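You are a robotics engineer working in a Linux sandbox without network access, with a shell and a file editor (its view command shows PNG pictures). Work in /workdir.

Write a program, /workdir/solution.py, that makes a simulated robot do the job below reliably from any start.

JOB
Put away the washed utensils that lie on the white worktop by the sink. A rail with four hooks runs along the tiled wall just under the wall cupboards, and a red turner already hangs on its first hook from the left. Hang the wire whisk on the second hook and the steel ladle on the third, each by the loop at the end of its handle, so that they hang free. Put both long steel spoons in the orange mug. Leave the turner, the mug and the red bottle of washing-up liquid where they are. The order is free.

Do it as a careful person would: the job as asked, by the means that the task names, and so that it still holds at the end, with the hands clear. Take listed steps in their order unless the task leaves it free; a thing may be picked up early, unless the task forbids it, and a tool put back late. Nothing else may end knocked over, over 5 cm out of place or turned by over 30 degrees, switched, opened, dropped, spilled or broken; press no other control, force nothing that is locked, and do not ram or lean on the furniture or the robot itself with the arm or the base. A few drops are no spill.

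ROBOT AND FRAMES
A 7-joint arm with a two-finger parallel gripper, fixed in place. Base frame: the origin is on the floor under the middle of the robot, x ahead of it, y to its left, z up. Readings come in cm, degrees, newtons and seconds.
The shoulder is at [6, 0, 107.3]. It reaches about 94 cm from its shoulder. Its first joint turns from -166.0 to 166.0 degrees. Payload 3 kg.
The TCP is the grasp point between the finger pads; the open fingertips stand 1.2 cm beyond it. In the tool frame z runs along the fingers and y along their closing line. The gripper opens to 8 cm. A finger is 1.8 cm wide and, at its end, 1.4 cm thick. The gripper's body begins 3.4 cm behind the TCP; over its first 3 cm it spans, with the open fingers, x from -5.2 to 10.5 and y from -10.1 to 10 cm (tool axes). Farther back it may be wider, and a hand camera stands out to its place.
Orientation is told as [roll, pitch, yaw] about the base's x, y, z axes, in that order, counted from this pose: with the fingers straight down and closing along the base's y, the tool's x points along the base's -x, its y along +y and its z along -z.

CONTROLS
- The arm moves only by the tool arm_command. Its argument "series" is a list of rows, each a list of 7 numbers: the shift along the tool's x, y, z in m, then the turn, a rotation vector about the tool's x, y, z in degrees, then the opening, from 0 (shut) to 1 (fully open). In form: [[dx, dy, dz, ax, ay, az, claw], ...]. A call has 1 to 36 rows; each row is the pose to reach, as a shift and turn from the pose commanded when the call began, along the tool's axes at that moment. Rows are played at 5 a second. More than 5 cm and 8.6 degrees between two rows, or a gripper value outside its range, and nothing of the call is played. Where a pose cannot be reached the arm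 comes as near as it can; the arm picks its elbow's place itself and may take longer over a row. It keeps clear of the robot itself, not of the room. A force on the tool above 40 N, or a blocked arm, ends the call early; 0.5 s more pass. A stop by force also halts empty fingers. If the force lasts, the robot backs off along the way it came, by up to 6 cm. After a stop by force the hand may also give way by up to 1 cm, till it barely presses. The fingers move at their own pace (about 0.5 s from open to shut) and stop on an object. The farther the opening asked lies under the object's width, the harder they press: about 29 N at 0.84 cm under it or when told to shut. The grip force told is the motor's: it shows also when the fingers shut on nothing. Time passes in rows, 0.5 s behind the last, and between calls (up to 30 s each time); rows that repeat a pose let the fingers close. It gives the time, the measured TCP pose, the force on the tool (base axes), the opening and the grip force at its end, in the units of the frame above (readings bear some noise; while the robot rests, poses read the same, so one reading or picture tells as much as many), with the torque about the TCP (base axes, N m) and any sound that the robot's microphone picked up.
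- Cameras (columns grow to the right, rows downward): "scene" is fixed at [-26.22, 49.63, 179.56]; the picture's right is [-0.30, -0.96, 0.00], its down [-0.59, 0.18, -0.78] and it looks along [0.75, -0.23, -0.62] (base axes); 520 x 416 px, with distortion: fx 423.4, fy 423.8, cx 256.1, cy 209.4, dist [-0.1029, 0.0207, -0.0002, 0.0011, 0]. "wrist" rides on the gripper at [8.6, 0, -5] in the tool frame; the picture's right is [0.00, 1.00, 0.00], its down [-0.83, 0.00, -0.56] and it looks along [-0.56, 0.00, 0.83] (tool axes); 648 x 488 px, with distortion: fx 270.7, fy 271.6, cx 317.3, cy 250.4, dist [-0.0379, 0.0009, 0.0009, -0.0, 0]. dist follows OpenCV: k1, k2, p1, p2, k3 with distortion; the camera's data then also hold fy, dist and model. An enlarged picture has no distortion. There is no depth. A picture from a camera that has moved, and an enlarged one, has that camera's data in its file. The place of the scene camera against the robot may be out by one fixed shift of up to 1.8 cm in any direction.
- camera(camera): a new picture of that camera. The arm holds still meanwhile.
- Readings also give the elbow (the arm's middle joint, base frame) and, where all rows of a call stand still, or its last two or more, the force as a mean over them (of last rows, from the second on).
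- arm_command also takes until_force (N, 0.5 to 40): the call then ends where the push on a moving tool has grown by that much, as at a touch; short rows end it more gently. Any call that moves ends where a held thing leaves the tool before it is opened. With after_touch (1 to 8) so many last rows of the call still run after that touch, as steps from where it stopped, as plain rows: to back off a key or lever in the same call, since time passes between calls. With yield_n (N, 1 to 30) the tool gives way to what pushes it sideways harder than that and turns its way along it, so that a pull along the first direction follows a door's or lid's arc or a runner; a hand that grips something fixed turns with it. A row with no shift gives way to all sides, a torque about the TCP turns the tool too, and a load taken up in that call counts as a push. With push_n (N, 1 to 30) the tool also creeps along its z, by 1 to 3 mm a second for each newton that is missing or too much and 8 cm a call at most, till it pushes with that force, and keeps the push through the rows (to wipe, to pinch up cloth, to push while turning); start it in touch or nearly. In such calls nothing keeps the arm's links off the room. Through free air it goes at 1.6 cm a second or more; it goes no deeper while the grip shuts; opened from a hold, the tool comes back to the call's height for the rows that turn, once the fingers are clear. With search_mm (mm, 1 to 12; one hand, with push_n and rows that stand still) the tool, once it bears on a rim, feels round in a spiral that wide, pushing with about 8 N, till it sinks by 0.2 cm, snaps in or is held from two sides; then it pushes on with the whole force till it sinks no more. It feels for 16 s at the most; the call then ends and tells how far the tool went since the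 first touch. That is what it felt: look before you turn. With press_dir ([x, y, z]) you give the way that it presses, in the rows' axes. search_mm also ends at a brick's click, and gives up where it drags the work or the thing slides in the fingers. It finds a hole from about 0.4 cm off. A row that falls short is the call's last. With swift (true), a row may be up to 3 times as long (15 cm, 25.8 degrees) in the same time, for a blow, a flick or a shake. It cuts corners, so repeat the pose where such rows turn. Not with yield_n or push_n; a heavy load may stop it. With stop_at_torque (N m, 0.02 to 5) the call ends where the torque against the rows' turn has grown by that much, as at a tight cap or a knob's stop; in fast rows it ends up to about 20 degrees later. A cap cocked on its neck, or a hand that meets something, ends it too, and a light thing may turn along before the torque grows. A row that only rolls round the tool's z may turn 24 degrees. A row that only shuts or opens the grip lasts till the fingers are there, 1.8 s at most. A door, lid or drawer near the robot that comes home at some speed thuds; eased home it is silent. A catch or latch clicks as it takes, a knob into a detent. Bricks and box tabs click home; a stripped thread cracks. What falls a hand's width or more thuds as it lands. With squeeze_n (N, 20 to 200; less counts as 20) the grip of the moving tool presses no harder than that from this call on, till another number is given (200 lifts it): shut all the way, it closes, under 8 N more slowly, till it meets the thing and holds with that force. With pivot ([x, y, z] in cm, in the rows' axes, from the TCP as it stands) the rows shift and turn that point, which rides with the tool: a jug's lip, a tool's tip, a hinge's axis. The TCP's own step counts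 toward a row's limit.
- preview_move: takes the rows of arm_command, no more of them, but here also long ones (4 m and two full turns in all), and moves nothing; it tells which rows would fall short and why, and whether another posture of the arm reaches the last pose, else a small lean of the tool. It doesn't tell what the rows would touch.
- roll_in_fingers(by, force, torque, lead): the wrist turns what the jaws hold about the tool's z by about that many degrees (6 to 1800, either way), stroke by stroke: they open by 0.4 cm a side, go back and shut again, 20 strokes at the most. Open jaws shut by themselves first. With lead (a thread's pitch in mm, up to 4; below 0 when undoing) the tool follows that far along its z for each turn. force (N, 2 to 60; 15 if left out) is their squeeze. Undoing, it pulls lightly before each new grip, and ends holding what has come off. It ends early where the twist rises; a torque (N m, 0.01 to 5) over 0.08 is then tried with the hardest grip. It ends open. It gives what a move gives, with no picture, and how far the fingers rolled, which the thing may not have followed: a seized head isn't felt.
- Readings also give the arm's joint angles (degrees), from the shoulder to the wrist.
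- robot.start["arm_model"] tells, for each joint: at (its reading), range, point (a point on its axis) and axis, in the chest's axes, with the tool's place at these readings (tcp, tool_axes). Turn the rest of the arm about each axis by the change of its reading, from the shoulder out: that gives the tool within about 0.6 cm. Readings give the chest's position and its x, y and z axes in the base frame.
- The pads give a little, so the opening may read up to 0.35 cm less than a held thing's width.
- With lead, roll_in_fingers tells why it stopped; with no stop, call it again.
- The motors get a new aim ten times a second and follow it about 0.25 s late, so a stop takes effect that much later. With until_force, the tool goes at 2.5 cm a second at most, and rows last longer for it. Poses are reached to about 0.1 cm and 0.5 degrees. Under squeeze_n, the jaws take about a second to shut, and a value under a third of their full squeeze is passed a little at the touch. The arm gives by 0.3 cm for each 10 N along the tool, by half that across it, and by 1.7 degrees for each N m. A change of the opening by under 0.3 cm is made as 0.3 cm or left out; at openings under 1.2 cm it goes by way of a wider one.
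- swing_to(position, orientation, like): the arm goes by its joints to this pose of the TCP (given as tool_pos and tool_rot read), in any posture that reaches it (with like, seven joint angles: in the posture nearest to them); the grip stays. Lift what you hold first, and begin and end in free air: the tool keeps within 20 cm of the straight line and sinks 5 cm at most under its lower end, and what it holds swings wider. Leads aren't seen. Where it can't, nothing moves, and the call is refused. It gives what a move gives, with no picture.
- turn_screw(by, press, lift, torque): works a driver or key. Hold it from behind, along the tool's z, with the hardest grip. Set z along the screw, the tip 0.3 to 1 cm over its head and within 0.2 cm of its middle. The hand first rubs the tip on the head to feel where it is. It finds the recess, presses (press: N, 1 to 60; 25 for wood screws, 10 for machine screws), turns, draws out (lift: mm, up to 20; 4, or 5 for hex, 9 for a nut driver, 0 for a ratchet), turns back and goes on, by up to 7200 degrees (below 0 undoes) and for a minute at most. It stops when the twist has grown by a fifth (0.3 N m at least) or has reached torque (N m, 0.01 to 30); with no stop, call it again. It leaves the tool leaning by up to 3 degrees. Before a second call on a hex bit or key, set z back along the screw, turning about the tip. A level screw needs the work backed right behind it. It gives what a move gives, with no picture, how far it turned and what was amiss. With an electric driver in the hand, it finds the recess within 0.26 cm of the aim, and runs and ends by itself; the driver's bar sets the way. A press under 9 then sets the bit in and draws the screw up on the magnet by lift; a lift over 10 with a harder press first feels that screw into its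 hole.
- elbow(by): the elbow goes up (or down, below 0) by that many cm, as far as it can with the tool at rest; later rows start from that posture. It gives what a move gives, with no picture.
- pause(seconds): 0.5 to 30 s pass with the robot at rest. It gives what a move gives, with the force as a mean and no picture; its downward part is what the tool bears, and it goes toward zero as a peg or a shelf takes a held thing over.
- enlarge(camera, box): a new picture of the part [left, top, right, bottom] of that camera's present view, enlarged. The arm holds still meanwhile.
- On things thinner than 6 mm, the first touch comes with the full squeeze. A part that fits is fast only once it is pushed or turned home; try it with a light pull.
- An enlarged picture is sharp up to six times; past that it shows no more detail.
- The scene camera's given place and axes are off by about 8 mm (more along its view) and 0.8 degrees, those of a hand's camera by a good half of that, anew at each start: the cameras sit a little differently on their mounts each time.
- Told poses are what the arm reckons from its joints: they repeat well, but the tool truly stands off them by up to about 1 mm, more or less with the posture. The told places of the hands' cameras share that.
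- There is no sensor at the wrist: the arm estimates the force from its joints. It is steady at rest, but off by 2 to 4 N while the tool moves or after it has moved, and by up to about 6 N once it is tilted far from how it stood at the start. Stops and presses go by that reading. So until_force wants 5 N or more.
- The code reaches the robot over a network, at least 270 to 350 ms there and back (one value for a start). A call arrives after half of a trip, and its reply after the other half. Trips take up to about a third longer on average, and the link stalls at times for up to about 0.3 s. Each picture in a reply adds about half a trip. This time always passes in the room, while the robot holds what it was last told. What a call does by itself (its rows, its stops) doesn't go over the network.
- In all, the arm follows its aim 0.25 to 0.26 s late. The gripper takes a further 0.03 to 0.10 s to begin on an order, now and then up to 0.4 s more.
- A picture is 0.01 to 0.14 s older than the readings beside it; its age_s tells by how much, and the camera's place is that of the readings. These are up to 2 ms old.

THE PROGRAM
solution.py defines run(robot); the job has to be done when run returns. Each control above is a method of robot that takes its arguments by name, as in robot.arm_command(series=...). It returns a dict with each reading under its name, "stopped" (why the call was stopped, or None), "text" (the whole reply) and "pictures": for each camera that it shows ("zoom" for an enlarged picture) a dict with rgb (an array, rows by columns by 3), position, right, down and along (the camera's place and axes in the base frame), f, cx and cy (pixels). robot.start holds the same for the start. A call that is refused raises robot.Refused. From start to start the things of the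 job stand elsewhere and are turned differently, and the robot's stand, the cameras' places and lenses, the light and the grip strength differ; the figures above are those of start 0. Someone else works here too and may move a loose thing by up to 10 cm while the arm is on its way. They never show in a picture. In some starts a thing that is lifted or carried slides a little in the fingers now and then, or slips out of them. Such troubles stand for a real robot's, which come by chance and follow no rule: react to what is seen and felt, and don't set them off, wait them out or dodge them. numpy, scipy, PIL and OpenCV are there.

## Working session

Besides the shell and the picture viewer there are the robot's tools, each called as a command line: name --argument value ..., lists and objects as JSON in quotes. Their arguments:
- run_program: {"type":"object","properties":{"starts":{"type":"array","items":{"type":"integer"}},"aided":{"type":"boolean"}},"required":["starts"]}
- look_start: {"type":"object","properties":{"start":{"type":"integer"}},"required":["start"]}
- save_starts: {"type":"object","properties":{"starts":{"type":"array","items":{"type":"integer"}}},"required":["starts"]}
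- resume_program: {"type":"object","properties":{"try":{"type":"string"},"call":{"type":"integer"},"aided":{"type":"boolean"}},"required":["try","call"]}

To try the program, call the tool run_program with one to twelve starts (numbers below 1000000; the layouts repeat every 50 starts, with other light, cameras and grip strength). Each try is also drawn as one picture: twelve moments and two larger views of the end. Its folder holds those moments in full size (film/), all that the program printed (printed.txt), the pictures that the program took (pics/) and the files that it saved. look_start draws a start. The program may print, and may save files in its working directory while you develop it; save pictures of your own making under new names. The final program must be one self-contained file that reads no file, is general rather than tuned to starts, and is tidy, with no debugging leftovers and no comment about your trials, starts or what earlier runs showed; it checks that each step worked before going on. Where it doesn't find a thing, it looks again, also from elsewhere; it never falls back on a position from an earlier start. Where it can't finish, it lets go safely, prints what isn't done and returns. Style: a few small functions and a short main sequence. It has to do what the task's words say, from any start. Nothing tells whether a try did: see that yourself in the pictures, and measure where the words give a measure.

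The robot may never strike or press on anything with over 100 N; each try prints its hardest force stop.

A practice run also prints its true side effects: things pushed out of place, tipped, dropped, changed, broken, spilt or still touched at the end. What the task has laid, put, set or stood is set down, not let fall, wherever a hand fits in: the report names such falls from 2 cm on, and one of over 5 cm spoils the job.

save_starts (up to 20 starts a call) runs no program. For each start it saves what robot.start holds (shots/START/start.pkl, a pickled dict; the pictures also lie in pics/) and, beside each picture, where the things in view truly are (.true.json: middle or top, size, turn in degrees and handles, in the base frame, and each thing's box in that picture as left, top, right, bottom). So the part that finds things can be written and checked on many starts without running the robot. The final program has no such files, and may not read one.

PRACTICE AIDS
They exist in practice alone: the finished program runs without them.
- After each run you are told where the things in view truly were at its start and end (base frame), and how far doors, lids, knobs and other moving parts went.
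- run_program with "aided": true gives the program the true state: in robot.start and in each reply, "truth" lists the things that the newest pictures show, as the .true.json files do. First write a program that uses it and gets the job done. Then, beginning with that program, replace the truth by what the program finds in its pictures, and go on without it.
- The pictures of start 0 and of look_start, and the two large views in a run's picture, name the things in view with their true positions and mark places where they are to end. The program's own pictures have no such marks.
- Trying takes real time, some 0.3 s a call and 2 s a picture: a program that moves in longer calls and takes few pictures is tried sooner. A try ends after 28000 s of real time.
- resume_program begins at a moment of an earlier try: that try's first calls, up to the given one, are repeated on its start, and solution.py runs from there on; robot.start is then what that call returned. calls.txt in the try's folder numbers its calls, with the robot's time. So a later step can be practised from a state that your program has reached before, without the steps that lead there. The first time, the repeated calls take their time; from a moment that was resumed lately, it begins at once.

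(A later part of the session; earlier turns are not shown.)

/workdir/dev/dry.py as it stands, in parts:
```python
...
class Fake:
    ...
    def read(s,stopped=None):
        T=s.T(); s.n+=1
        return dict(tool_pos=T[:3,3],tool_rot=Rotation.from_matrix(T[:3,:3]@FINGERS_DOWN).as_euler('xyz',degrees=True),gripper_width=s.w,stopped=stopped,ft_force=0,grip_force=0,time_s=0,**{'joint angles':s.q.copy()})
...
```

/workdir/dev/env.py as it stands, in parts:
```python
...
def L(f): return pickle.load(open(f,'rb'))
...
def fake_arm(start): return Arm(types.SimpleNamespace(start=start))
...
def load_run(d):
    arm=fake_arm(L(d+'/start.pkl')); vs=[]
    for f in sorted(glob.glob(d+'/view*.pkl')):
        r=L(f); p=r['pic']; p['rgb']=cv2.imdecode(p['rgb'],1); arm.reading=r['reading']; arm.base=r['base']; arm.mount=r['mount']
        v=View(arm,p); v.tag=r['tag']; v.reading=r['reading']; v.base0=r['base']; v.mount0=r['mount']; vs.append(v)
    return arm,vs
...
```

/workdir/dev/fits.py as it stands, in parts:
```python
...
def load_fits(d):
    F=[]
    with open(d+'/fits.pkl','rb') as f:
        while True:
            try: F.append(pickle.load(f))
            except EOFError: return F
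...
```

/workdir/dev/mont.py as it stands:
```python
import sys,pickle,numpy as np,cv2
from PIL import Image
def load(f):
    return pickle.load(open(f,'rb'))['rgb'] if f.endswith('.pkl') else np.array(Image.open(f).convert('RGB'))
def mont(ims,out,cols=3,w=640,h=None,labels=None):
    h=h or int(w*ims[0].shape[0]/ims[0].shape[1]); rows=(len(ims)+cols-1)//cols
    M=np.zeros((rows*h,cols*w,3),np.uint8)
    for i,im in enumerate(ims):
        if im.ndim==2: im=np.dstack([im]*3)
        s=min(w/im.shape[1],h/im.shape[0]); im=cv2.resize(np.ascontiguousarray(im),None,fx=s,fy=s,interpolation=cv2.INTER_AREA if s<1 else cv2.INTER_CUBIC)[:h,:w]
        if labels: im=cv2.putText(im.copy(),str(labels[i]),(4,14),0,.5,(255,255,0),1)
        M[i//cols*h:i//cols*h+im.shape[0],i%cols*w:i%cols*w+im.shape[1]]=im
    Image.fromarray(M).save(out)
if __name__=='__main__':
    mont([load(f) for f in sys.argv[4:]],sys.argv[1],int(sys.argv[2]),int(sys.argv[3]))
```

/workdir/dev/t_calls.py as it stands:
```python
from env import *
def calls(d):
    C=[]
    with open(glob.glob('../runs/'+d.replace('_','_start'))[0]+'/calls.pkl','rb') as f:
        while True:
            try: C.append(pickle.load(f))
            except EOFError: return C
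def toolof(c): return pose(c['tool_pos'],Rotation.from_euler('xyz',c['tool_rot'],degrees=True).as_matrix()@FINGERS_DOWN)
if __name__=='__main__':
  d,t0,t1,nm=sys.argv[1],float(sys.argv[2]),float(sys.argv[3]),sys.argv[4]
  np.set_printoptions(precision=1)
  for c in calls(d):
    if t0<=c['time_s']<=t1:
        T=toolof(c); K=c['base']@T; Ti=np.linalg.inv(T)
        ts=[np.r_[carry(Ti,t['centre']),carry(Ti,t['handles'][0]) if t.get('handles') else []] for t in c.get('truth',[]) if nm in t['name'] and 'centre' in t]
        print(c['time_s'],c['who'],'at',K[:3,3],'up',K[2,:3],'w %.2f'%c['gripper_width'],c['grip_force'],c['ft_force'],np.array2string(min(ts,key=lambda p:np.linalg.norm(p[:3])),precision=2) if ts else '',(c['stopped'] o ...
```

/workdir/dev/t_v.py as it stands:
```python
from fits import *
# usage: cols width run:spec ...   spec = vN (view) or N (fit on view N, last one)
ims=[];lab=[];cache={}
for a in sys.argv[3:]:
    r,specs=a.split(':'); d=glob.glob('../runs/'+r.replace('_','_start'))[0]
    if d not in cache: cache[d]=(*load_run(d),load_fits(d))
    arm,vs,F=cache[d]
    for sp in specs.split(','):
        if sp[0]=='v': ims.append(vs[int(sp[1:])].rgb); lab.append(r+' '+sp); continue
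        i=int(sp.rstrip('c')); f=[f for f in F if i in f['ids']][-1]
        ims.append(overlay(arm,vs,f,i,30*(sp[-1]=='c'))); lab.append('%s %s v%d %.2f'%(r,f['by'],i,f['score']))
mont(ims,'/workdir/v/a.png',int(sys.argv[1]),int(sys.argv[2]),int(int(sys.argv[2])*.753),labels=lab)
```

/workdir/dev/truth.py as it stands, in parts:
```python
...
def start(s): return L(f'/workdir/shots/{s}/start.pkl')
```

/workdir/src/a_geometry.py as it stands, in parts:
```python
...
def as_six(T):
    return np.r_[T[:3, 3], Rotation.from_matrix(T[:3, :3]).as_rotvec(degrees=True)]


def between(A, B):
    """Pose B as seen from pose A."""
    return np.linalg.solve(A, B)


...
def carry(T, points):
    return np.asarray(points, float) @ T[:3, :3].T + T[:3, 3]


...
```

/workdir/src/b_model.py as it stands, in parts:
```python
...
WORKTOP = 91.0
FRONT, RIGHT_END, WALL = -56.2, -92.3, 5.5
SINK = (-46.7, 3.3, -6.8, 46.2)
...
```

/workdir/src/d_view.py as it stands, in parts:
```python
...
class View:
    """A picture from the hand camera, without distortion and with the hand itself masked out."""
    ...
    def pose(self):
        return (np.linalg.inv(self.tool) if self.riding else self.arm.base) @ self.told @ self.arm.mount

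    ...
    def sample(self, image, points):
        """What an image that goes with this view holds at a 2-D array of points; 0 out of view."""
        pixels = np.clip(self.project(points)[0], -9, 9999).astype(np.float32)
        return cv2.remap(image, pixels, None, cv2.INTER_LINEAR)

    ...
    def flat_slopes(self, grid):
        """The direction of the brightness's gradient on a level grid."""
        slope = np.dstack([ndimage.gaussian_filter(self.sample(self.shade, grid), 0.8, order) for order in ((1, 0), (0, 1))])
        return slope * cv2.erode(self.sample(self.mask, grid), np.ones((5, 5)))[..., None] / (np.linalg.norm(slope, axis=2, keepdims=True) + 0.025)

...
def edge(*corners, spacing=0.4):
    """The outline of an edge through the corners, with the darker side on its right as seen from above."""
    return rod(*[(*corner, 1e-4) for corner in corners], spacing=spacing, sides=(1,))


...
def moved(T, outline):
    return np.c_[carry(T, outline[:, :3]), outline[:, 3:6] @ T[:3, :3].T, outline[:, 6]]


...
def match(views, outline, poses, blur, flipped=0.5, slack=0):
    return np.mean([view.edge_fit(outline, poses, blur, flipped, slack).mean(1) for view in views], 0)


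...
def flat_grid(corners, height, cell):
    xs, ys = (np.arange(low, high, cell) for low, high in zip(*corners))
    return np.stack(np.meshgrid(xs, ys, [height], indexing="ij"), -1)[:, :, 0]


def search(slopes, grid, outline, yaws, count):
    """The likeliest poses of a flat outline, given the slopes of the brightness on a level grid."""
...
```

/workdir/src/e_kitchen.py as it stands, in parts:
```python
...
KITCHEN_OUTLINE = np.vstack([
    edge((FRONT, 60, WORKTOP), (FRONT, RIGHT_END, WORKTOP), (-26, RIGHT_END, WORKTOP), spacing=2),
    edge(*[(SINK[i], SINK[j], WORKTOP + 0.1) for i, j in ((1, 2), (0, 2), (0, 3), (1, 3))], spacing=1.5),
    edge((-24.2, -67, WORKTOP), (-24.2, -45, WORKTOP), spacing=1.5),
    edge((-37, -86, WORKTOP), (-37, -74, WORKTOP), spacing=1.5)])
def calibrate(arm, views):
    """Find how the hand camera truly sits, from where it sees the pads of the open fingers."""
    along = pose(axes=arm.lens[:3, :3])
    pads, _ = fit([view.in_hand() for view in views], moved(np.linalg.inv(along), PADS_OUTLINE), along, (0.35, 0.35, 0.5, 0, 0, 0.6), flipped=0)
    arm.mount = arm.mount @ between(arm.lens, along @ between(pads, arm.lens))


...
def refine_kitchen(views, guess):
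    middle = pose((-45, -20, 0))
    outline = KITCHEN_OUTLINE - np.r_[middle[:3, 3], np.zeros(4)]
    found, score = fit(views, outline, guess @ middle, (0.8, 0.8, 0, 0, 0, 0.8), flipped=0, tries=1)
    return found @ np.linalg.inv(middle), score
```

```bash
cd /workdir && cat dev/dry.py dev/t_roll.py dev/t_carry.py; ls dev; grep -n "kitchen" runs/03*/log.txt | cut -c1-120
```

```text
"""Kinematic dry run with true perception: python dry.py first last [shake] [mix]"""
from env import *
import env, os
G=env.__dict__
B=L('bases.pkl')
def truth_pose(base,t):
    n=t['name']; c=carry(base,t['centre']); yaw=t['yaw']+heading(base[:3,0])
    if n=='long spoon': yaw+=-90 if SPOON_SIGN else 90
    return c,yaw
def scene(s):
    import t_find
    arm=fake_arm(L(f'/workdir/shots/{s}/start.pkl')); base=B[s]; P={}; ts=things0(s); K=true_kitchen(ts)
    if K is not None: base=np.linalg.inv(K)
    for t in ts:
        if t['name'] in t_find.KINDS:
            n=t['name'] if 'spoon' not in t['name'] else 'first spoon' if 'first spoon' not in P else 'second spoon'
            T=t_find.truth_pose(base,t); T[2,3]=KINDS[n].height; P[n]=T@KINDS[n].lying
        if t['name']=='mug': P['mug']=base@pose((*t['centre'][:2],100.3))@turn(Z,t['yaw'])@pose((-1.95,0,0))
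    return base,P
if not os.path.exists('scenes.pkl'): pickle.dump([scene(s) for s in range(40)],open('scenes.pkl','wb'))
SC=L('scenes.pkl')
class Refused(Exception): pass
class Fake:
    Refused=Refused
    def __init__(s,start,base,P):
        s.start=start; s.base=base; s.P=P; s.q=np.array(start['joint angles'],float); s.w=8; s.hold=None; s.worst={}; s.n=0; s.hung={}; s.inmug=[]; s.log=[]
    def T(s): return link_poses(np.eye(4),s.q)[0,7]
    def read(s,stopped=None):
        T=s.T(); s.n+=1
        return dict(tool_pos=T[:3,3],tool_rot=Rotation.from_matrix(T[:3,:3]@FINGERS_DOWN).as_euler('xyz',degrees=True),gripper_width=s.w,stopped=stopped,ft_force=0,grip_force=0,time_s=0,**{'joint angles':s.q.copy()})
    def who(s):
        f=sys._getframe(2); out=[]
        while f:
            if f.f_code.co_name not in('move','swing','travel','<genexpr>','arm_command','release','face','look_down'): out.append(f.f_code.co_name)
            f=f.f_back
        return out[0]
    def audit(s,qs):
        a=s.arm.emptied(); a.base=s.base; w=s.who()
        skip=[s.hold and s.hold[0],s.busy]+[n for n in HOOK_BALLS if w in('thread_whisk','thread_ladle','hang')]+s.inmug*(w=='stand_in_mug')
        a.clutter={n:carry_balls(T,KINDS[n].balls) for n,T in s.P.items() if n not in skip}|{n:b for n,b in HOOK_BALLS.items() if n not in skip}
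        a.opening=s.w; a.refused=[]
        if s.hold and w!='stand_in_mug': b=KINDS[s.hold[0]].balls; a.load=carry_balls(s.hold[1],b[b[:,0]<-5])
        r=a.room(np.array(qs)).min(); s.worst[w]=min(s.worst.get(w,9),r)
        if r<-1 and VERBOSE: print_('AUDIT',w,r,qs[0],qs[-1],link_poses(s.base,np.array(qs))[:,3,2,2].round(2))
    def swing_to(s,position,orientation,like):
        q=np.array(like); s.audit(np.linspace(s.q,q,8)); s.q=q; s.track(); return s.read()
    def track(s):
        if s.hold: s.P[s.hold[0]]=s.base@s.T()@s.hold[1]
    def arm_command(s,series,until_force=None):
        T0=s.arm.told; w=s.who(); qs=[s.q]; stop=None; before=s.base@s.T()
        for r in series:
            goal=T0@nudge(np.array(r[:6])*(100,100,100,1,1,1))
            q,ok=solve_joints(np.eye(4),goal,s.q,30)
            if not ok[0]: s.log.append('short in '+w); break
            if w=='thread_ladle' and until_force and carry(s.base@goal@s.hold[1],.75*X)[2]<SEAT+.25: stop='touch'; break
            if w=='thread_whisk' and until_force and abs(r[0])>.002 and abs(series[-1][0])>.01 and len(series)>12 and np.hypot(series[-1][0],series[-1][2])>.0125: stop='touch'; break
            s.q=q[0]; qs.append(s.q); s.track()
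        s.audit(qs); op=series[-1][6]*8
        if w=='slide_clear' and until_force==14: s.P[s.busy]=pose((s.base@s.T()-before)[:3,3])@s.P[s.busy]
        if op==0 and w=='close_on': s.hold=(s.busy,between(s.base@s.T(),s.P[s.busy]))
        if s.hold and op>KINDS[s.hold[0]].width:
            n=s.hold[0]; s.hold=None; s.busy=n
            if w=='hang': s.hung[n]=1; s.P[n]=pose((0,HOOKS[n],SEAT))@hanging(n,-np.sign(s.P[n][1,2]))
            if w=='stand_in_mug': s.inmug.append(n); s.P[n]=leaning_in(s.P['mug'],heading(s.P[n][:3,0]),36)
        s.w=max(op,KINDS[s.hold[0]].width if s.hold else 0)
        s.audit([s.q])
        return s.read(stop)
R=[None]; print_=print
class V:
    index=0
    def hide(s,b): pass
Arm.look=lambda s,*a: V()
_init=Arm.__init__
def init(s,robot): _init(s,robot); robot.arm=s; robot.busy=None
Arm.__init__=init
def bearings(arm): arm.base=R[0].base
def survey_(arm,stowed,stations):
    r=R[0]; r.busy=None
    for st in stations: look_down(arm,st,42,(*st[2:],0))
    out={n:T for n,T in r.P.items() if n not in r.hung and n not in r.inmug}
    for n,T in out.items(): arm.clutter[n]=carry_balls(T,KINDS[n].balls)
    return out
def closely(arm,name,place,spread=1):
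    r=R[0]; T=r.P[name]
    if name!='mug': r.busy=name
    T=T if name!='whisk' else T@turn(X,-roll_of(T))
    seen=carry(np.linalg.inv(arm.tool@arm.lens),carry(T,KINDS[name].outline[:,:3])); u=seen[:,:2]/seen[:,2:]
    share=((np.abs(u[:,0])<1.15)&(u[:,1]>-.9)&(u[:,1]<.8)).mean()
    if name=='ladle' and spread==1 and not (u[np.argmax(KINDS[name].outline[:,0]),1]>-.84): r.log.append('ladle end out of view %.2f'%u[np.argmax(KINDS[name].outline[:,0]),1])
    if share<.4: r.log.append('%s %.2f in view in %s'%(name,share,sys._getframe(1).f_code.co_name))
    arm.clutter[name]=carry_balls(T,KINDS[name].balls); return T
def fit_(views,outline,start,*a,**k):
    w=sys._getframe(1).f_code.co_name; r=R[0]
    if w=='find_loop': return r.P['whisk'],1
    if w=='<genexpr>':
        f=sys._getframe(2)
        if f.f_code.co_name=='find_loop': return r.P['whisk'],1
        return start,float(f.f_locals['name'] in r.hung)
    if w=='see_standing': return (r.P[r.inmug[-1]],1) if r.inmug else (start,0)
    return start,1
def note_(*a):
    if a[0] in('FAILED','slide','lay down','refused'): R[0].log.append(' '.join(str(x) for x in a[:2]))
    if VERBOSE: print(*a)
G.update(get_bearings=bearings,survey=survey_,look_closely=closely,fit=fit_,see_held=lambda arm: None,note=note_,match=lambda v,o,p,*a:np.zeros(len(p)),print=lambda *a:R[0].log.append(a[0]) if a[0].startswith('Not') else None,ROUNDS=5)
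def shaken(P,rng,names):
    for n in names:
        for _ in range(200):
            a=rng.uniform(0,360); T=pose(turn(Z,a)[:3,0]*rng.uniform(5,10))@P[n]; b=carry_balls(T,KINDS[n].balls)
            if on_worktop(b[:,:3],.5) and gap_to_boxes(b,FURNITURE[2:])>1 and gap_to_balls(b,np.vstack([carry_balls(P[m],KINDS[m].balls) for m in P if m!=n]))>1.5: P[n]=T; break
VERBOSE=os.environ.get('V')
if __name__=='__main__':
    shake=len(sys.argv)>3 and int(sys.argv[3]); mix=len(sys.argv)>4 and int(sys.argv[4])
    for s in range(int(sys.argv[1]),int(sys.argv[2])):
        rng=np.random.default_rng(s+1000*shake+77*mix); t0=time.time(); G['RANDOM']=np.random.default_rng(0)
        b=(s+mix)%40; P=dict(SC[s][1]); miss=[n for n in KINDS if n not in P]
        for n in miss: P[n]=next(SC[k][1][n] for k in range(40) if n in SC[k][1] and gap_to_balls(carry_balls(SC[k][1][n],KINDS[n].balls),np.vstack([carry_balls(P[m],KINDS[m].balls) for m in P]))>2)
        P['whisk']=P['whisk']@turn(X,17 if not shake else rng.uniform(-60,60))
        if shake: shaken(P,rng,[rng.choice(['whisk','ladle']),rng.choice(['first spoon','second spoon','mug'])])
        if VERBOSE: pickle.dump((P,SC[b][0]),open('lastP.pkl','wb'))
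        R[0]=r=Fake(L(f'/workdir/shots/{b}/start.pkl'),SC[b][0],P); G['run'](r)
        print(s,miss or '','%ds %d calls'%(time.time()-t0,r.n),list(r.hung)+r.inmug if len(r.hung)+len(r.inmug)<4 else 'OK',{k:round(v,1) for k,v in r.worst.items() if v<0},r.log,flush=True)
from t_calls import *
for d in sys.argv[1:]:
    last=None
    for c in calls(d):
        t=[t for t in c.get('truth',[]) if 'ladle' in t['name'] and 'centre' in t]
        if t and c['holding']!='ladle':
            t=t[0]; C,H=carry(c['base'],t['centre']),carry(c['base'],t['handles'][0]); yaw=t['yaw']+heading(c['base'][:3,0])
            row=np.r_[np.array(t['centre']),t['handles'][0]]
            if last is None or np.abs(row-last).max()>.35: print(d,c['time_s'],c['who'],'centre',C,'handle',H,'yaw %.0f'%yaw,'tilt',t.get('tilt'),'size',t.get('size')); last=row
from t_calls import *
for d in sys.argv[1:]:
    seg=[];last=None
    for c in calls(d)+[dict(holding=None)]:
        if c['holding']!=last and seg:
            P=np.array(seg); print(d,last,'%.0fs'%(P[-1,0]-P[0,0]),len(P),'calls',' '.join('(%.0f %.0f %.0f)'%tuple(p[1:]) for p in P[::max(1,len(P)//9)])); seg=[]
        last=c['holding']
        if last: seg.append([c['time_s'],*carry(c['base']@toolof(c)@c['held'],[-(18 if last=='ladle' else 12),0,0])])
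base0.py
bases.pkl
d_view_old.txt
dbg.py
dry.py
ed.py
env.py
ex0.py
ex1.py
ex10.py
ex11.py
ex2.py
ex3.py
ex4.py
ex5.py
ex6.py
ex7.py
ex8.py
ex9.py
fits.py
full.py
hang1.py
hang2.py
hang3.py
held.pkl
heldset.py
ladleT.pkl
lastP.pkl
m0.py
mont.py
mount10.npy
mount2.npy
mount7.npy
old_kitchen.txt
r1.py
rect.py
scenes.pkl
show.py
t_17.py
t_23.py
t_along.py
t_base.py
t_box.py
t_cal.py
t_cal2.py
t_calls.py
t_carry.py
t_dbg.py
t_end.py
t_find.py
t_find2.py
t_fit.py
t_fit2.py
t_gap.py
t_grasp.py
t_hang.py
t_hang2.py
t_hang3.py
t_he.py
t_he2.py
t_held0.py
t_held1.py
t_held2.py
t_held3.py
t_held4.py
t_hung.py
t_kitchen.py
t_lad.py
t_lad2.py
t_lad3.py
t_lay.py
t_lay2.py
t_m1.py
t_m2.py
t_m3.py
t_m4.py
t_m5.py
t_m6.py
t_mug.py
t_pad.py
t_pad2.py
t_pad3.py
t_plan.py
t_ref.py
t_roll.py
t_sil.py
t_sil2.py
t_sink.py
t_slide.py
t_spoon.py
t_strip.py
t_surv.py
t_surv2.py
t_sw.py
t_sw2.py
t_v.py
truth.py
whiskT.pkl
runs/031_start55/log.txt:1:[0/4] kitchen 0.66 [39.84 75.07  0.    0.    0.   44.92]
runs/031_start64/log.txt:1:[0/6] kitchen 0.64 [32.49 81.95  0.    0.    0.   44.68]
runs/031_start68/log.txt:1:[0/3] kitchen 0.52 [ 5.37 91.17  0.    0.    0.   89.67]
runs/031_start68/log.txt:2:[8/14] kitchen 0.53 [ 5.56 91.86  0.    0.    0.   89.56]
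runs/031_start68/log.txt:3:[17/28] kitchen 0.41 [ 5.22 92.52  0.    0.    0.   89.59]
runs/031_start68/log.txt:4:[42/61] kitchen 0.44 [ 4.94 91.42  0.    0.    0.   89.62]
runs/031_start72/log.txt:1:[0/6] kitchen 0.73 [39.46 75.25  0.    0.    0.   44.9 ]
runs/031_start73/log.txt:1:[0/6] kitchen 0.70 [46.46 68.44  0.    0.    0.   45.19]
runs/031_start76/log.txt:1:[0/6] kitchen 0.76 [-0.19 86.26  0.    0.    0.   89.91]
runs/032_start51/log.txt:1:[0/4] kitchen 0.61 [39.46 82.16  0.    0.    0.   44.93]
runs/032_start53/log.txt:1:[0/4] kitchen 0.44 [91.61 16.5   0.    0.    0.    0.31]
runs/032_start53/log.txt:2:[8/21] kitchen 0.23 [91.23 15.46  0.    0.    0.   -0.49]
runs/032_start53/log.txt:3:[16/40] kitchen 0.51 [91.1  66.45  0.    0.    0.    0.15]
runs/032_start54/log.txt:1:[0/4] kitchen 0.53 [54.   75.41  0.    0.    0.   45.06]
runs/032_start56/log.txt:1:[0/4] kitchen 0.53 [46.3  68.36  0.    0.    0.   45.28]
runs/032_start57/log.txt:1:[0/4] kitchen 0.48 [54.9  75.03  0.    0.    0.   44.47]
runs/032_start57/log.txt:2:[8/18] kitchen 0.63 [54.76 75.35  0.    0.    0.   44.57]
runs/032_start58/log.txt:1:[0/3] kitchen 0.75 [85.89 14.45  0.    0.    0.   -0.64]
runs/032_start59/log.txt:1:[0/3] kitchen 0.60 [39.67 75.24  0.    0.    0.   44.73]
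runs/032_start60/log.txt:1:[0/4] kitchen 0.50 [26.38 89.27  0.    0.    0.   44.14]
runs/032_start60/log.txt:2:[8/19] kitchen 1.11 [26.51 88.81  0.    0.    0.   44.45]
```

```bash
cd /workdir/dev && cat t_kitchen.py; cat fits.py; cat > t_k2.py <<'E'
from fits import *
for d in sorted(glob.glob('../runs/03[12]*')):
    F=load_fits(d)
    print(d[-11:],[ '%.2f'%f['score'] for f in F if f['by']=='refine_kitchen' and len(f['ids'])>3])
E
python t_k2.py; python t_v.py 3 520 032_53:v0,v1,v2
```

```text
from env import *
ims=[]
for s in range(40):
    arm=fake_arm(L(f'/workdir/shots/{s}/start.pkl')); v=View(arm,arm.reading['pictures']['wrist']); t=time.time()
    K,sc=find_kitchen([v]); B=np.linalg.inv(K); yaw=as_six(K)[5]; y45=round(yaw/45)*45
    Kt=true_kitchen(things0(s))
    print(s,'%.2f'%sc,'yaw %.1f'%yaw,B[:2,3], as_six(between(Kt,K))[[0,1,5]] if Kt is not None else '','%.1fs'%(time.time()-t))
    if s in (0,18,24,26): ims.append(draw(v,KITCHEN_OUTLINE,K,(v.rgb*(0.5+0.5*v.mask[...,None])).astype(np.uint8)))
mont(ims,'/workdir/v/a.png',2,560)
from env import *
def load_fits(d):
    F=[]
    with open(d+'/fits.pkl','rb') as f:
        while True:
            try: F.append(pickle.load(f))
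            except EOFError: return F
def overlay(arm,vs,f,i,crop=None):
    arm.base,arm.mount=f['base'],f['mount']; v=vs[i].in_hand() if f['riding'] else vs[i]
    im=draw(v,f['outline'],f['start'],col=(255,0,0),rad=.7); im=draw(v,f['outline'],f['T'],im,rad=.9)
    if crop:
        p=v.project(carry(f['T'],f['outline'][:,:3]))[0]; lo=np.clip(p.min(0)-crop,0,None).astype(int); hi=(p.max(0)+crop).astype(int)
        if (hi>lo+5).all() and lo[0]<im.shape[1]-5 and lo[1]<im.shape[0]-5: im=im[lo[1]:hi[1],lo[0]:hi[0]]
    return im
if __name__=='__main__':
    d=sys.argv[1]; arm,vs=load_run(d); F=load_fits(d)
    if len(sys.argv)==2:
        for k,f in enumerate(F):
            if len(f['ids'])>1 or f['by'] not in('settle','refine_kitchen') or f['ids'][0]>3: print(k,f['by'],f['ids'],'%.2f'%f['score'],as_six(between(f['start'],f['T'])))
    else:
        ims=[];lab=[]
        for a in sys.argv[4:]:
            if a[0]=='v': ims.append(vs[int(a[1:])].rgb); lab.append(a+' '+vs[int(a[1:])].tag); continue
            k=int(a.rstrip('c')); f=F[k]
            for i in f['ids']: ims.append(overlay(arm,vs,f,i,30*(a[-1]=='c'))); lab.append('%d %s v%d %.2f'%(k,f['by'],i,f['score']))
        mont(ims,'/workdir/v/a.png',int(sys.argv[2]),int(sys.argv[3]),int(int(sys.argv[3])*.753),labels=lab)
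031_start55 ['0.33', '0.31', '0.34', '0.29', '0.34', '0.32', '0.34', '0.33', '0.40', '0.35']
031_start64 ['0.32', '0.34']
031_start68 ['0.26', '0.30', '0.22', '0.36']
031_start72 ['0.35', '0.37', '0.38', '0.34', '0.38']
031_start73 ['0.41', '0.35']
031_start76 ['0.39', '0.37', '0.36', '0.35']
032_start51 ['0.36', '0.33']
032_start53 ['0.23', '0.25', '0.23', '0.26', '0.25', '0.26', '0.29', '0.25', '0.28', '0.26', '0.29', '0.21']
032_start54 ['0.36', '0.29', '0.38', '0.31', '0.31', '0.31', '0.33', '0.31', '0.34', '0.34', '0.34', '0.32']
032_start56 ['0.38', '0.38', '0.38', '0.35', '0.38', '0.39', '0.39', '0.39', '0.38', '0.40', '0.38', '0.40']
032_start57 ['0.40', '0.33', '0.38']
032_start58 ['0.28', '0.26', '0.27', '0.32']
032_start59 ['0.35', '0.27', '0.31', '0.31', '0.33', '0.32', '0.30', '0.32', '0.31', '0.29', '0.31', '0.32']
032_start60 ['0.28', '0.35', '0.25', '0.33']
```

View /workdir/v/a.png

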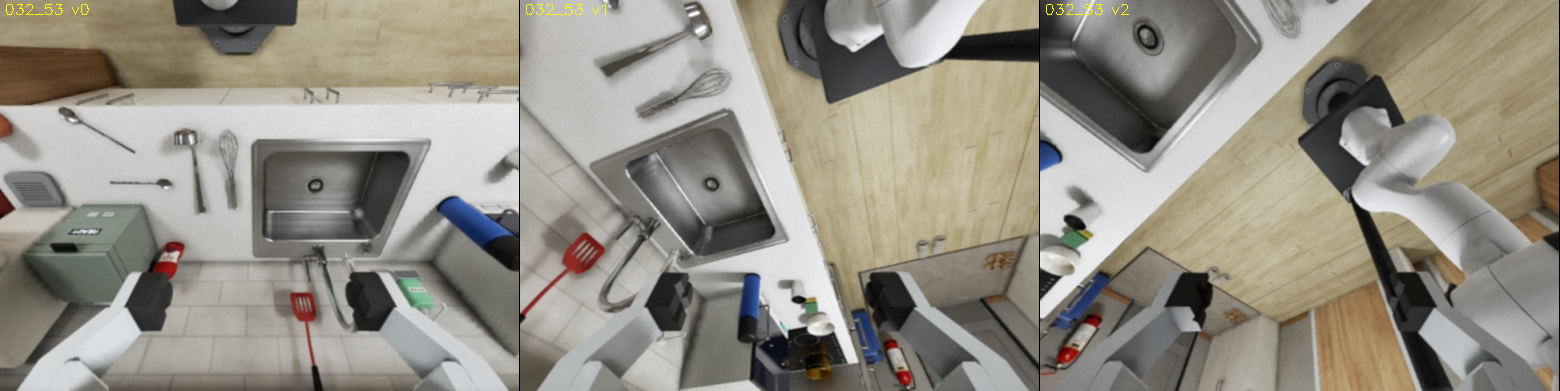

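```bash
cd /workdir/dev && cat > t_k3.py <<'E'
from env import *
FR=edge((FRONT, 60, WORKTOP), (FRONT, RIGHT_END, WORKTOP), spacing=2)
SK=edge(*[(SINK[i], SINK[j], WORKTOP + 0.1) for i, j in ((1, 2), (0, 2), (0, 3), (1, 3))], spacing=1.5)
def cands(views):
    grid = flat_grid(((-20, -130), (130, 130)), WORKTOP, 1)
    slopes = sum(view.flat_slopes(grid) for view in views)
    middle = pose((-45, -20, WORKTOP))
    guesses = search(slopes, grid, moved(np.linalg.inv(middle), KITCHEN_OUTLINE), np.arange(-60, 150, 1.5), 6)
    return [refine_kitchen(views, guess @ np.linalg.inv(middle)) for guess in guesses]
def show(tag,v,Kt):
    out=[]
    for K,sc in cands([v]):
        ok=np.abs(as_six(between(Kt,K))[[0,1,5]]).max()<3
        out.append((ok,sc,match([v],SK,K[None],1.1,0,2)[0],match([v],FR,K[None],1.1,0,2)[0]))
    g=[o[1:] for o in out if o[0]]; b=[o[1:] for o in out if not o[0]]
    print(tag,'good',np.array(max(g)) if g else None,'bad',np.max(b,0),'min %.2f'%max(min(o[1:]) for o in b),flush=True)
if sys.argv[1]=='a':
  SC=L('scenes.pkl')
  for s in range(40):
    arm=fake_arm(L(f'/workdir/shots/{s}/start.pkl')); v=View(arm,arm.reading['pictures']['wrist']); calibrate(arm,[v]); show(s,v,np.linalg.inv(SC[s][0]))
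else:
  SC=L('scenes.pkl')
  for d in sorted(glob.glob('../runs/03[12]*')):
    arm,vs=load_run(d); s=int(d.split('start')[1])%50
    Kt=np.linalg.inv(vs[-1].base0) if s!=3 else np.linalg.inv(SC[s][0])
    arm.mount=vs[-1].mount0; arm.base=np.eye(4)
    for i,v in enumerate(vs):
        if v.tag=='get_bearings': show(d[-11:]+' %d'%i,v,Kt)
E
export OMP_NUM_THREADS=1 OPENBLAS_NUM_THREADS=1; python t_k3.py a > /tmp/ka.txt & python t_k3.py b; wait; cat /tmp/ka.txt
```

```text
031_start55 0 good [0.66 0.55 0.96] bad [0.44 0.62 1.14] min 0.32
031_start64 0 good [0.64 0.57 0.72] bad [0.32 0.36 0.83] min 0.36
031_start68 0 good [0.52 0.45 0.52] bad [0.28 0.37 0.73] min 0.37
031_start68 1 good [0.52 1.08 0.42] bad [0.16 0.41 0.55] min 0.41
031_start68 2 good [0.4  1.15 0.28] bad [0.19 0.49 0.33] min 0.33
031_start68 3 good [0.45 0.   0.88] bad [0.11 0.38 0.48] min 0.37
031_start72 0 good [0.73 0.57 0.98] bad [0.46 0.54 1.1 ] min 0.31
031_start73 0 good [0.69 0.44 0.88] bad [0.36 0.26 1.01] min 0.26
031_start76 0 good [0.76 0.51 0.91] bad [0.43 0.37 0.96] min 0.26
032_start51 0 good [0.62 0.59 0.66] bad [0.33 0.28 0.76] min 0.28
032_start53 0 good [0.45 0.84 0.6 ] bad [0.25 0.69 0.6 ] min 0.17
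032_start53 1 good [0.23 0.73 0.42] bad [0.24 0.52 0.84] min 0.20
032_start53 2 good [0.41 0.51 0.82] bad [0.5  0.16 1.41] min 0.16
032_start54 0 good [0.53 0.49 0.54] bad [0.22 0.41 0.7 ] min 0.41
032_start56 0 good [0.54 0.43 0.42] bad [0.33 0.54 0.55] min 0.54
032_start57 0 good [0.46 0.51 0.29] bad [0.42 0.56 0.69] min 0.56
032_start57 1 good [0.6  0.94 0.41] bad [0.19 0.49 0.48] min 0.34
032_start58 0 good [0.71 1.01 0.71] bad [0.38 0.5  0.71] min 0.50
032_start59 0 good [0.6  0.38 0.64] bad [0.4  0.47 0.71] min 0.47
032_start60 0 good [0.5  0.23 0.46] bad [0.46 0.7  0.89] min 0.50
032_start60 1 good [1.08 1.16 1.06] bad [0.58 0.64 1.07] min 0.64
0 good [0.48 0.49 0.36] bad [0.2  0.36 0.55] min 0.36
1 good [0.74 0.47 0.81] bad [0.42 0.6  0.89] min 0.57
2 good [0.53 0.97 0.71] bad [0.26 0.28 0.75] min 0.28
3 good [0.64 1.08 0.5 ] bad [0.29 0.46 0.59] min 0.46
4 good [0.57 0.55 0.44] bad [0.4  0.6  0.71] min 0.60
5 good [0.49 0.38 0.32] bad [0.23 0.36 0.61] min 0.36
6 good [0.71 0.46 0.86] bad [0.41 0.2  0.93] min 0.20
7 good [0.47 0.49 0.54] bad [0.25 0.32 0.77] min 0.20
8 good [0.43 0.79 0.53] bad [0.2  0.49 0.66] min 0.49
9 good [0.44 0.36 0.36] bad [0.22 0.38 0.63] min 0.38
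10 good [0.56 0.45 0.73] bad [0.35 0.5  0.85] min 0.49
11 good [0.56 0.56 0.39] bad [0.47 0.58 0.76] min 0.58
12 good [0.52 0.57 0.66] bad [0.28 0.28 0.78] min 0.28
13 good [0.54 0.51 0.34] bad [0.3  0.51 0.44] min 0.36
14 good [0.58 0.37 0.66] bad [0.44 0.54 0.76] min 0.54
15 good [0.53 0.52 0.55] bad [0.3  0.34 0.69] min 0.33
16 good [0.61 0.83 0.67] bad [0.35 0.79 0.7 ] min 0.44
17 good [0.56 0.46 0.64] bad [0.33 0.52 0.74] min 0.27
18 good [0.6  0.53 0.6 ] bad [0.26 0.48 0.77] min 0.24
19 good [0.7  0.7  1.11] bad [0.44 0.34 1.22] min 0.34
20 good [0.73 1.04 0.44] bad [0.28 0.57 0.54] min 0.31
21 good [0.74 0.49 0.9 ] bad [0.4  0.38 0.98] min 0.21
22 good [0.73 0.48 0.9 ] bad [0.42 0.2  1.01] min 0.20
23 good [0.68 0.39 0.87] bad [0.39 0.22 1.03] min 0.22
24 good [0.2  0.   0.18] bad [0.16 0.54 0.19] min 0.19
25 good [0.54 0.96 0.47] bad [0.2  0.46 0.6 ] min 0.34
26 good [0.88 0.69 1.04] bad [0.51 0.39 1.07] min 0.39
27 good [0.72 0.58 1.05] bad [0.44 0.32 1.18] min 0.32
28 good [0.57 1.1  0.49] bad [0.41 0.71 0.83] min 0.71
29 good [0.84 0.81 1.08] bad [0.47 0.48 1.11] min 0.36
30 good [0.63 0.45 0.86] bad [0.35 0.23 1.01] min 0.23
31 good [0.55 0.38 0.42] bad [0.21 0.35 0.65] min 0.35
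32 good [0.74 0.47 0.94] bad [0.38 0.23 1.05] min 0.23
33 good [0.72 0.7  0.98] bad [0.46 0.71 1.09] min 0.43
34 good [0.51 0.5  0.38] bad [0.41 0.54 0.72] min 0.54
35 good [0.69 0.5  0.94] bad [0.4  0.3  1.02] min 0.26
36 good [0.64 0.47 0.84] bad [0.34 0.6  1.  ] min 0.32
37 good [0.65 0.48 0.8 ] bad [0.33 0.23 0.97] min 0.23
38 good [0.69 0.55 0.93] bad [0.44 0.63 1.03] min 0.32
39 good [0.73 0.52 0.98] bad [0.41 0.5  1.06] min 0.24
```

```bash
cd /workdir/dev && python - <<'E'
s=open('t_k3.py').read()
a=s.index('def show'); b=s.index("if sys.argv[1]")
s=s[:a]+'''def dark(v,K):
    sh=[]
    for cs in (((-42,-45),(-15,-10)),((-42,2),(-8,38))):
        g=carry(K,flat_grid(cs,WORKTOP,2)); m=v.sample(v.mask,g)>0
        if m.mean()<.15: return 0
        sh.append(np.median(v.sample(v.shade,g)[m]))
    return sh[0]-sh[1]
def show(tag,v,Kt):
    out=[]
    for K,sc in cands([v]):
        ok=np.abs(as_six(between(Kt,K))[[0,1,5]]).max()<3
        out.append((ok,sc,dark(v,K)))
    g=[o[1:] for o in out if o[0]]; b=[o[1:] for o in out if not o[0]]
    print(tag,'good',np.array(max(g)) if g else None,'bad',*[np.array(x) for x in sorted(b,key=lambda x:-x[0]-min(x[1],.5))[:3]],flush=True)
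'''+s[b:]
open('t_k3.py','w').write(s)
E
export OMP_NUM_THREADS=1 OPENBLAS_NUM_THREADS=1; python t_k3.py a > /tmp/ka.txt & python t_k3.py b; wait; cat /tmp/ka.txt
```

```text
031_start55 0 good [0.66 0.59] bad [0.44 0.58] [0.38 0.55] [0.22 0.22]
031_start64 0 good [0.64 0.67] bad [0.32 0.56] [0.32 0.65] [0.13 0.32]
031_start68 0 good [0.52 0.  ] bad [0.21 0.22] [0.08 0.  ] [ 0.28 -0.4 ]
031_start68 1 good [0.52 0.46] bad [0.16 0.33] [ 0.14 -0.16] [ 0.16 -0.37]
031_start68 2 good [0.4  0.48] bad [0.19 0.24] [ 0.08 -0.02] [-0.05  0.1 ]
031_start68 3 good [0.45 0.  ] bad [0.11 0.08] [0.02 0.12] [0.08 0.04]
031_start72 0 good [0.73 0.62] bad [0.46 0.63] [0.42 0.62] [0.2  0.16]
031_start73 0 good [0.69 0.38] bad [0.36 0.42] [0.35 0.35] [ 0.29 -0.15]
031_start76 0 good [0.76 0.58] bad [0.43 0.59] [0.41 0.51] [ 0.32 -0.26]
032_start51 0 good [0.62 0.54] bad [0.33 0.49] [ 0.16 -0.04] [ 0.18 -0.16]
032_start53 0 good [0.45 0.59] bad [0.25 0.1 ] [0.1  0.25] [ 0.15 -0.08]
032_start53 1 good [0.23 0.54] bad [0.09 0.56] [ 0.24 -0.16] [ 0.09 -0.18]
032_start53 2 good [0.41 0.  ] bad [ 0.45 -0.32] [ 0.38 -0.51] [ 0.49 -0.85]
032_start54 0 good [0.53 0.36] bad [0.17 0.43] [0.19 0.29] [0.22 0.05]
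032_start56 0 good [0.54 0.27] bad [0.18 0.31] [0.17 0.32] [0.19 0.25]
032_start57 0 good [0.46 0.27] bad [0.42 0.11] [0.21 0.27] [0.08 0.3 ]
032_start57 1 good [0.6  0.79] bad [0.18 0.87] [0.12 0.62] [0.19 0.33]
032_start58 0 good [0.71 0.56] bad [0.21 0.73] [0.38 0.26] [0.15 0.44]
032_start59 0 good [0.6  0.18] bad [0.4  0.07] [0.08 0.29] [0.06 0.02]
032_start60 0 good [0.5 0. ] bad [0.46 0.06] [0.26 0.24] [0.15 0.31]
032_start60 1 good [1.08 0.96] bad [0.58 0.94] [0.44 0.61] [0.42 0.25]
0 good [0.48 0.37] bad [0.13 0.42] [0.2  0.33] [0.15 0.32]
1 good [0.74 0.28] bad [0.31 0.36] [0.33 0.27] [0.42 0.12]
2 good [0.53 0.56] bad [0.26 0.47] [0.11 0.22] [ 0.14 -0.04]
3 good [0.64 0.55] bad [0.18 0.64] [0.29 0.36] [0.14 0.42]
4 good [0.57 0.29] bad [0.4  0.21] [0.19 0.34] [0.22 0.28]
5 good [0.49 0.  ] bad [0.16 0.38] [0.23 0.18] [-0.    0.31]
6 good [0.71 0.41] bad [0.41 0.5 ] [ 0.31 -0.01] [ 0.29 -0.22]
7 good [0.47 0.48] bad [0.25 0.46] [0.01 0.23] [ 0.02 -0.19]
8 good [0.43 0.55] bad [0.13 0.64] [0.2  0.38] [0.14 0.2 ]
9 good [0.44 0.  ] bad [0.22 0.21] [0.05 0.35] [-0.01  0.38]
10 good [0.56 0.34] bad [0.35 0.33] [0.27 0.41] [0.32 0.05]
11 good [0.56 0.32] bad [0.18 0.39] [0.16 0.32] [0.47 0.  ]
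12 good [0.52 0.53] bad [0.28 0.54] [ 0.13 -0.09] [ 0.17 -0.19]
13 good [0.54 0.34] bad [0.3  0.23] [0.14 0.39] [0.22 0.3 ]
14 good [0.58 0.35] bad [0.44 0.07] [0.34 0.04] [0.12 0.24]
15 good [0.53 0.56] bad [0.3  0.53] [0.29 0.57] [0.03 0.27]
16 good [0.61 0.68] bad [0.35 0.66] [0.31 0.64] [0.03 0.56]
17 good [0.56 0.51] bad [0.33 0.44] [0.25 0.51] [0.17 0.03]
18 good [0.6 0. ] bad [0.26 0.49] [ 0.15 -0.14] [ 0.18 -0.19]
19 good [0.7  0.69] bad [0.44 0.68] [0.44 0.62] [0.37 0.3 ]
20 good [0.73 0.76] bad [0.28 0.48] [0.22 0.84] [0.17 0.47]
21 good [0.74 0.48] bad [0.4  0.47] [0.32 0.19] [ 0.33 -0.33]
22 good [0.73 0.4 ] bad [0.42 0.46] [ 0.3  -0.25] [ 0.33 -0.33]
23 good [0.68 0.32] bad [0.39 0.41] [0.34 0.3 ] [ 0.29 -0.13]
24 good [0.2 0. ] bad [0.16 0.43] [0.07 0.16] [ 0.06 -0.25]
25 good [0.54 0.75] bad [0.17 0.74] [0.15 0.5 ] [0.1  0.42]
26 good [0.88 0.65] bad [0.51 0.67] [0.47 0.62] [0.47 0.62]
27 good [0.72 0.61] bad [0.44 0.56] [0.42 0.49] [ 0.38 -0.29]
28 good [0.57 0.67] bad [0.41 0.63] [0.28 0.61] [ 0.17 -0.14]
29 good [0.84 0.71] bad [0.47 0.7 ] [0.46 0.67] [0.16 0.32]
30 good [0.63 0.33] bad [0.31 0.37] [0.35 0.22] [ 0.33 -0.32]
31 good [0.55 0.  ] bad [0.21 0.14] [0.03 0.29] [-0.01  0.28]
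32 good [0.74 0.38] bad [0.38 0.44] [0.34 0.33] [0.25 0.03]
33 good [0.72 0.68] bad [0.46 0.64] [0.43 0.62] [0.36 0.7 ]
34 good [0.51 0.27] bad [0.41 0.12] [0.16 0.33] [0.08 0.35]
35 good [0.69 0.56] bad [0.4  0.59] [0.08 0.07] [ 0.37 -0.35]
36 good [0.64 0.41] bad [0.34 0.48] [0.29 0.21] [ 0.31 -0.06]
37 good [0.65 0.36] bad [0.33 0.43] [ 0.17 -0.33] [ 0.12 -0.34]
38 good [0.69 0.58] bad [0.44 0.55] [0.4  0.53] [0.31 0.35]
39 good [0.73 0.53] bad [0.41 0.5 ] [0.11 0.13] [ 0.37 -0.27]
```

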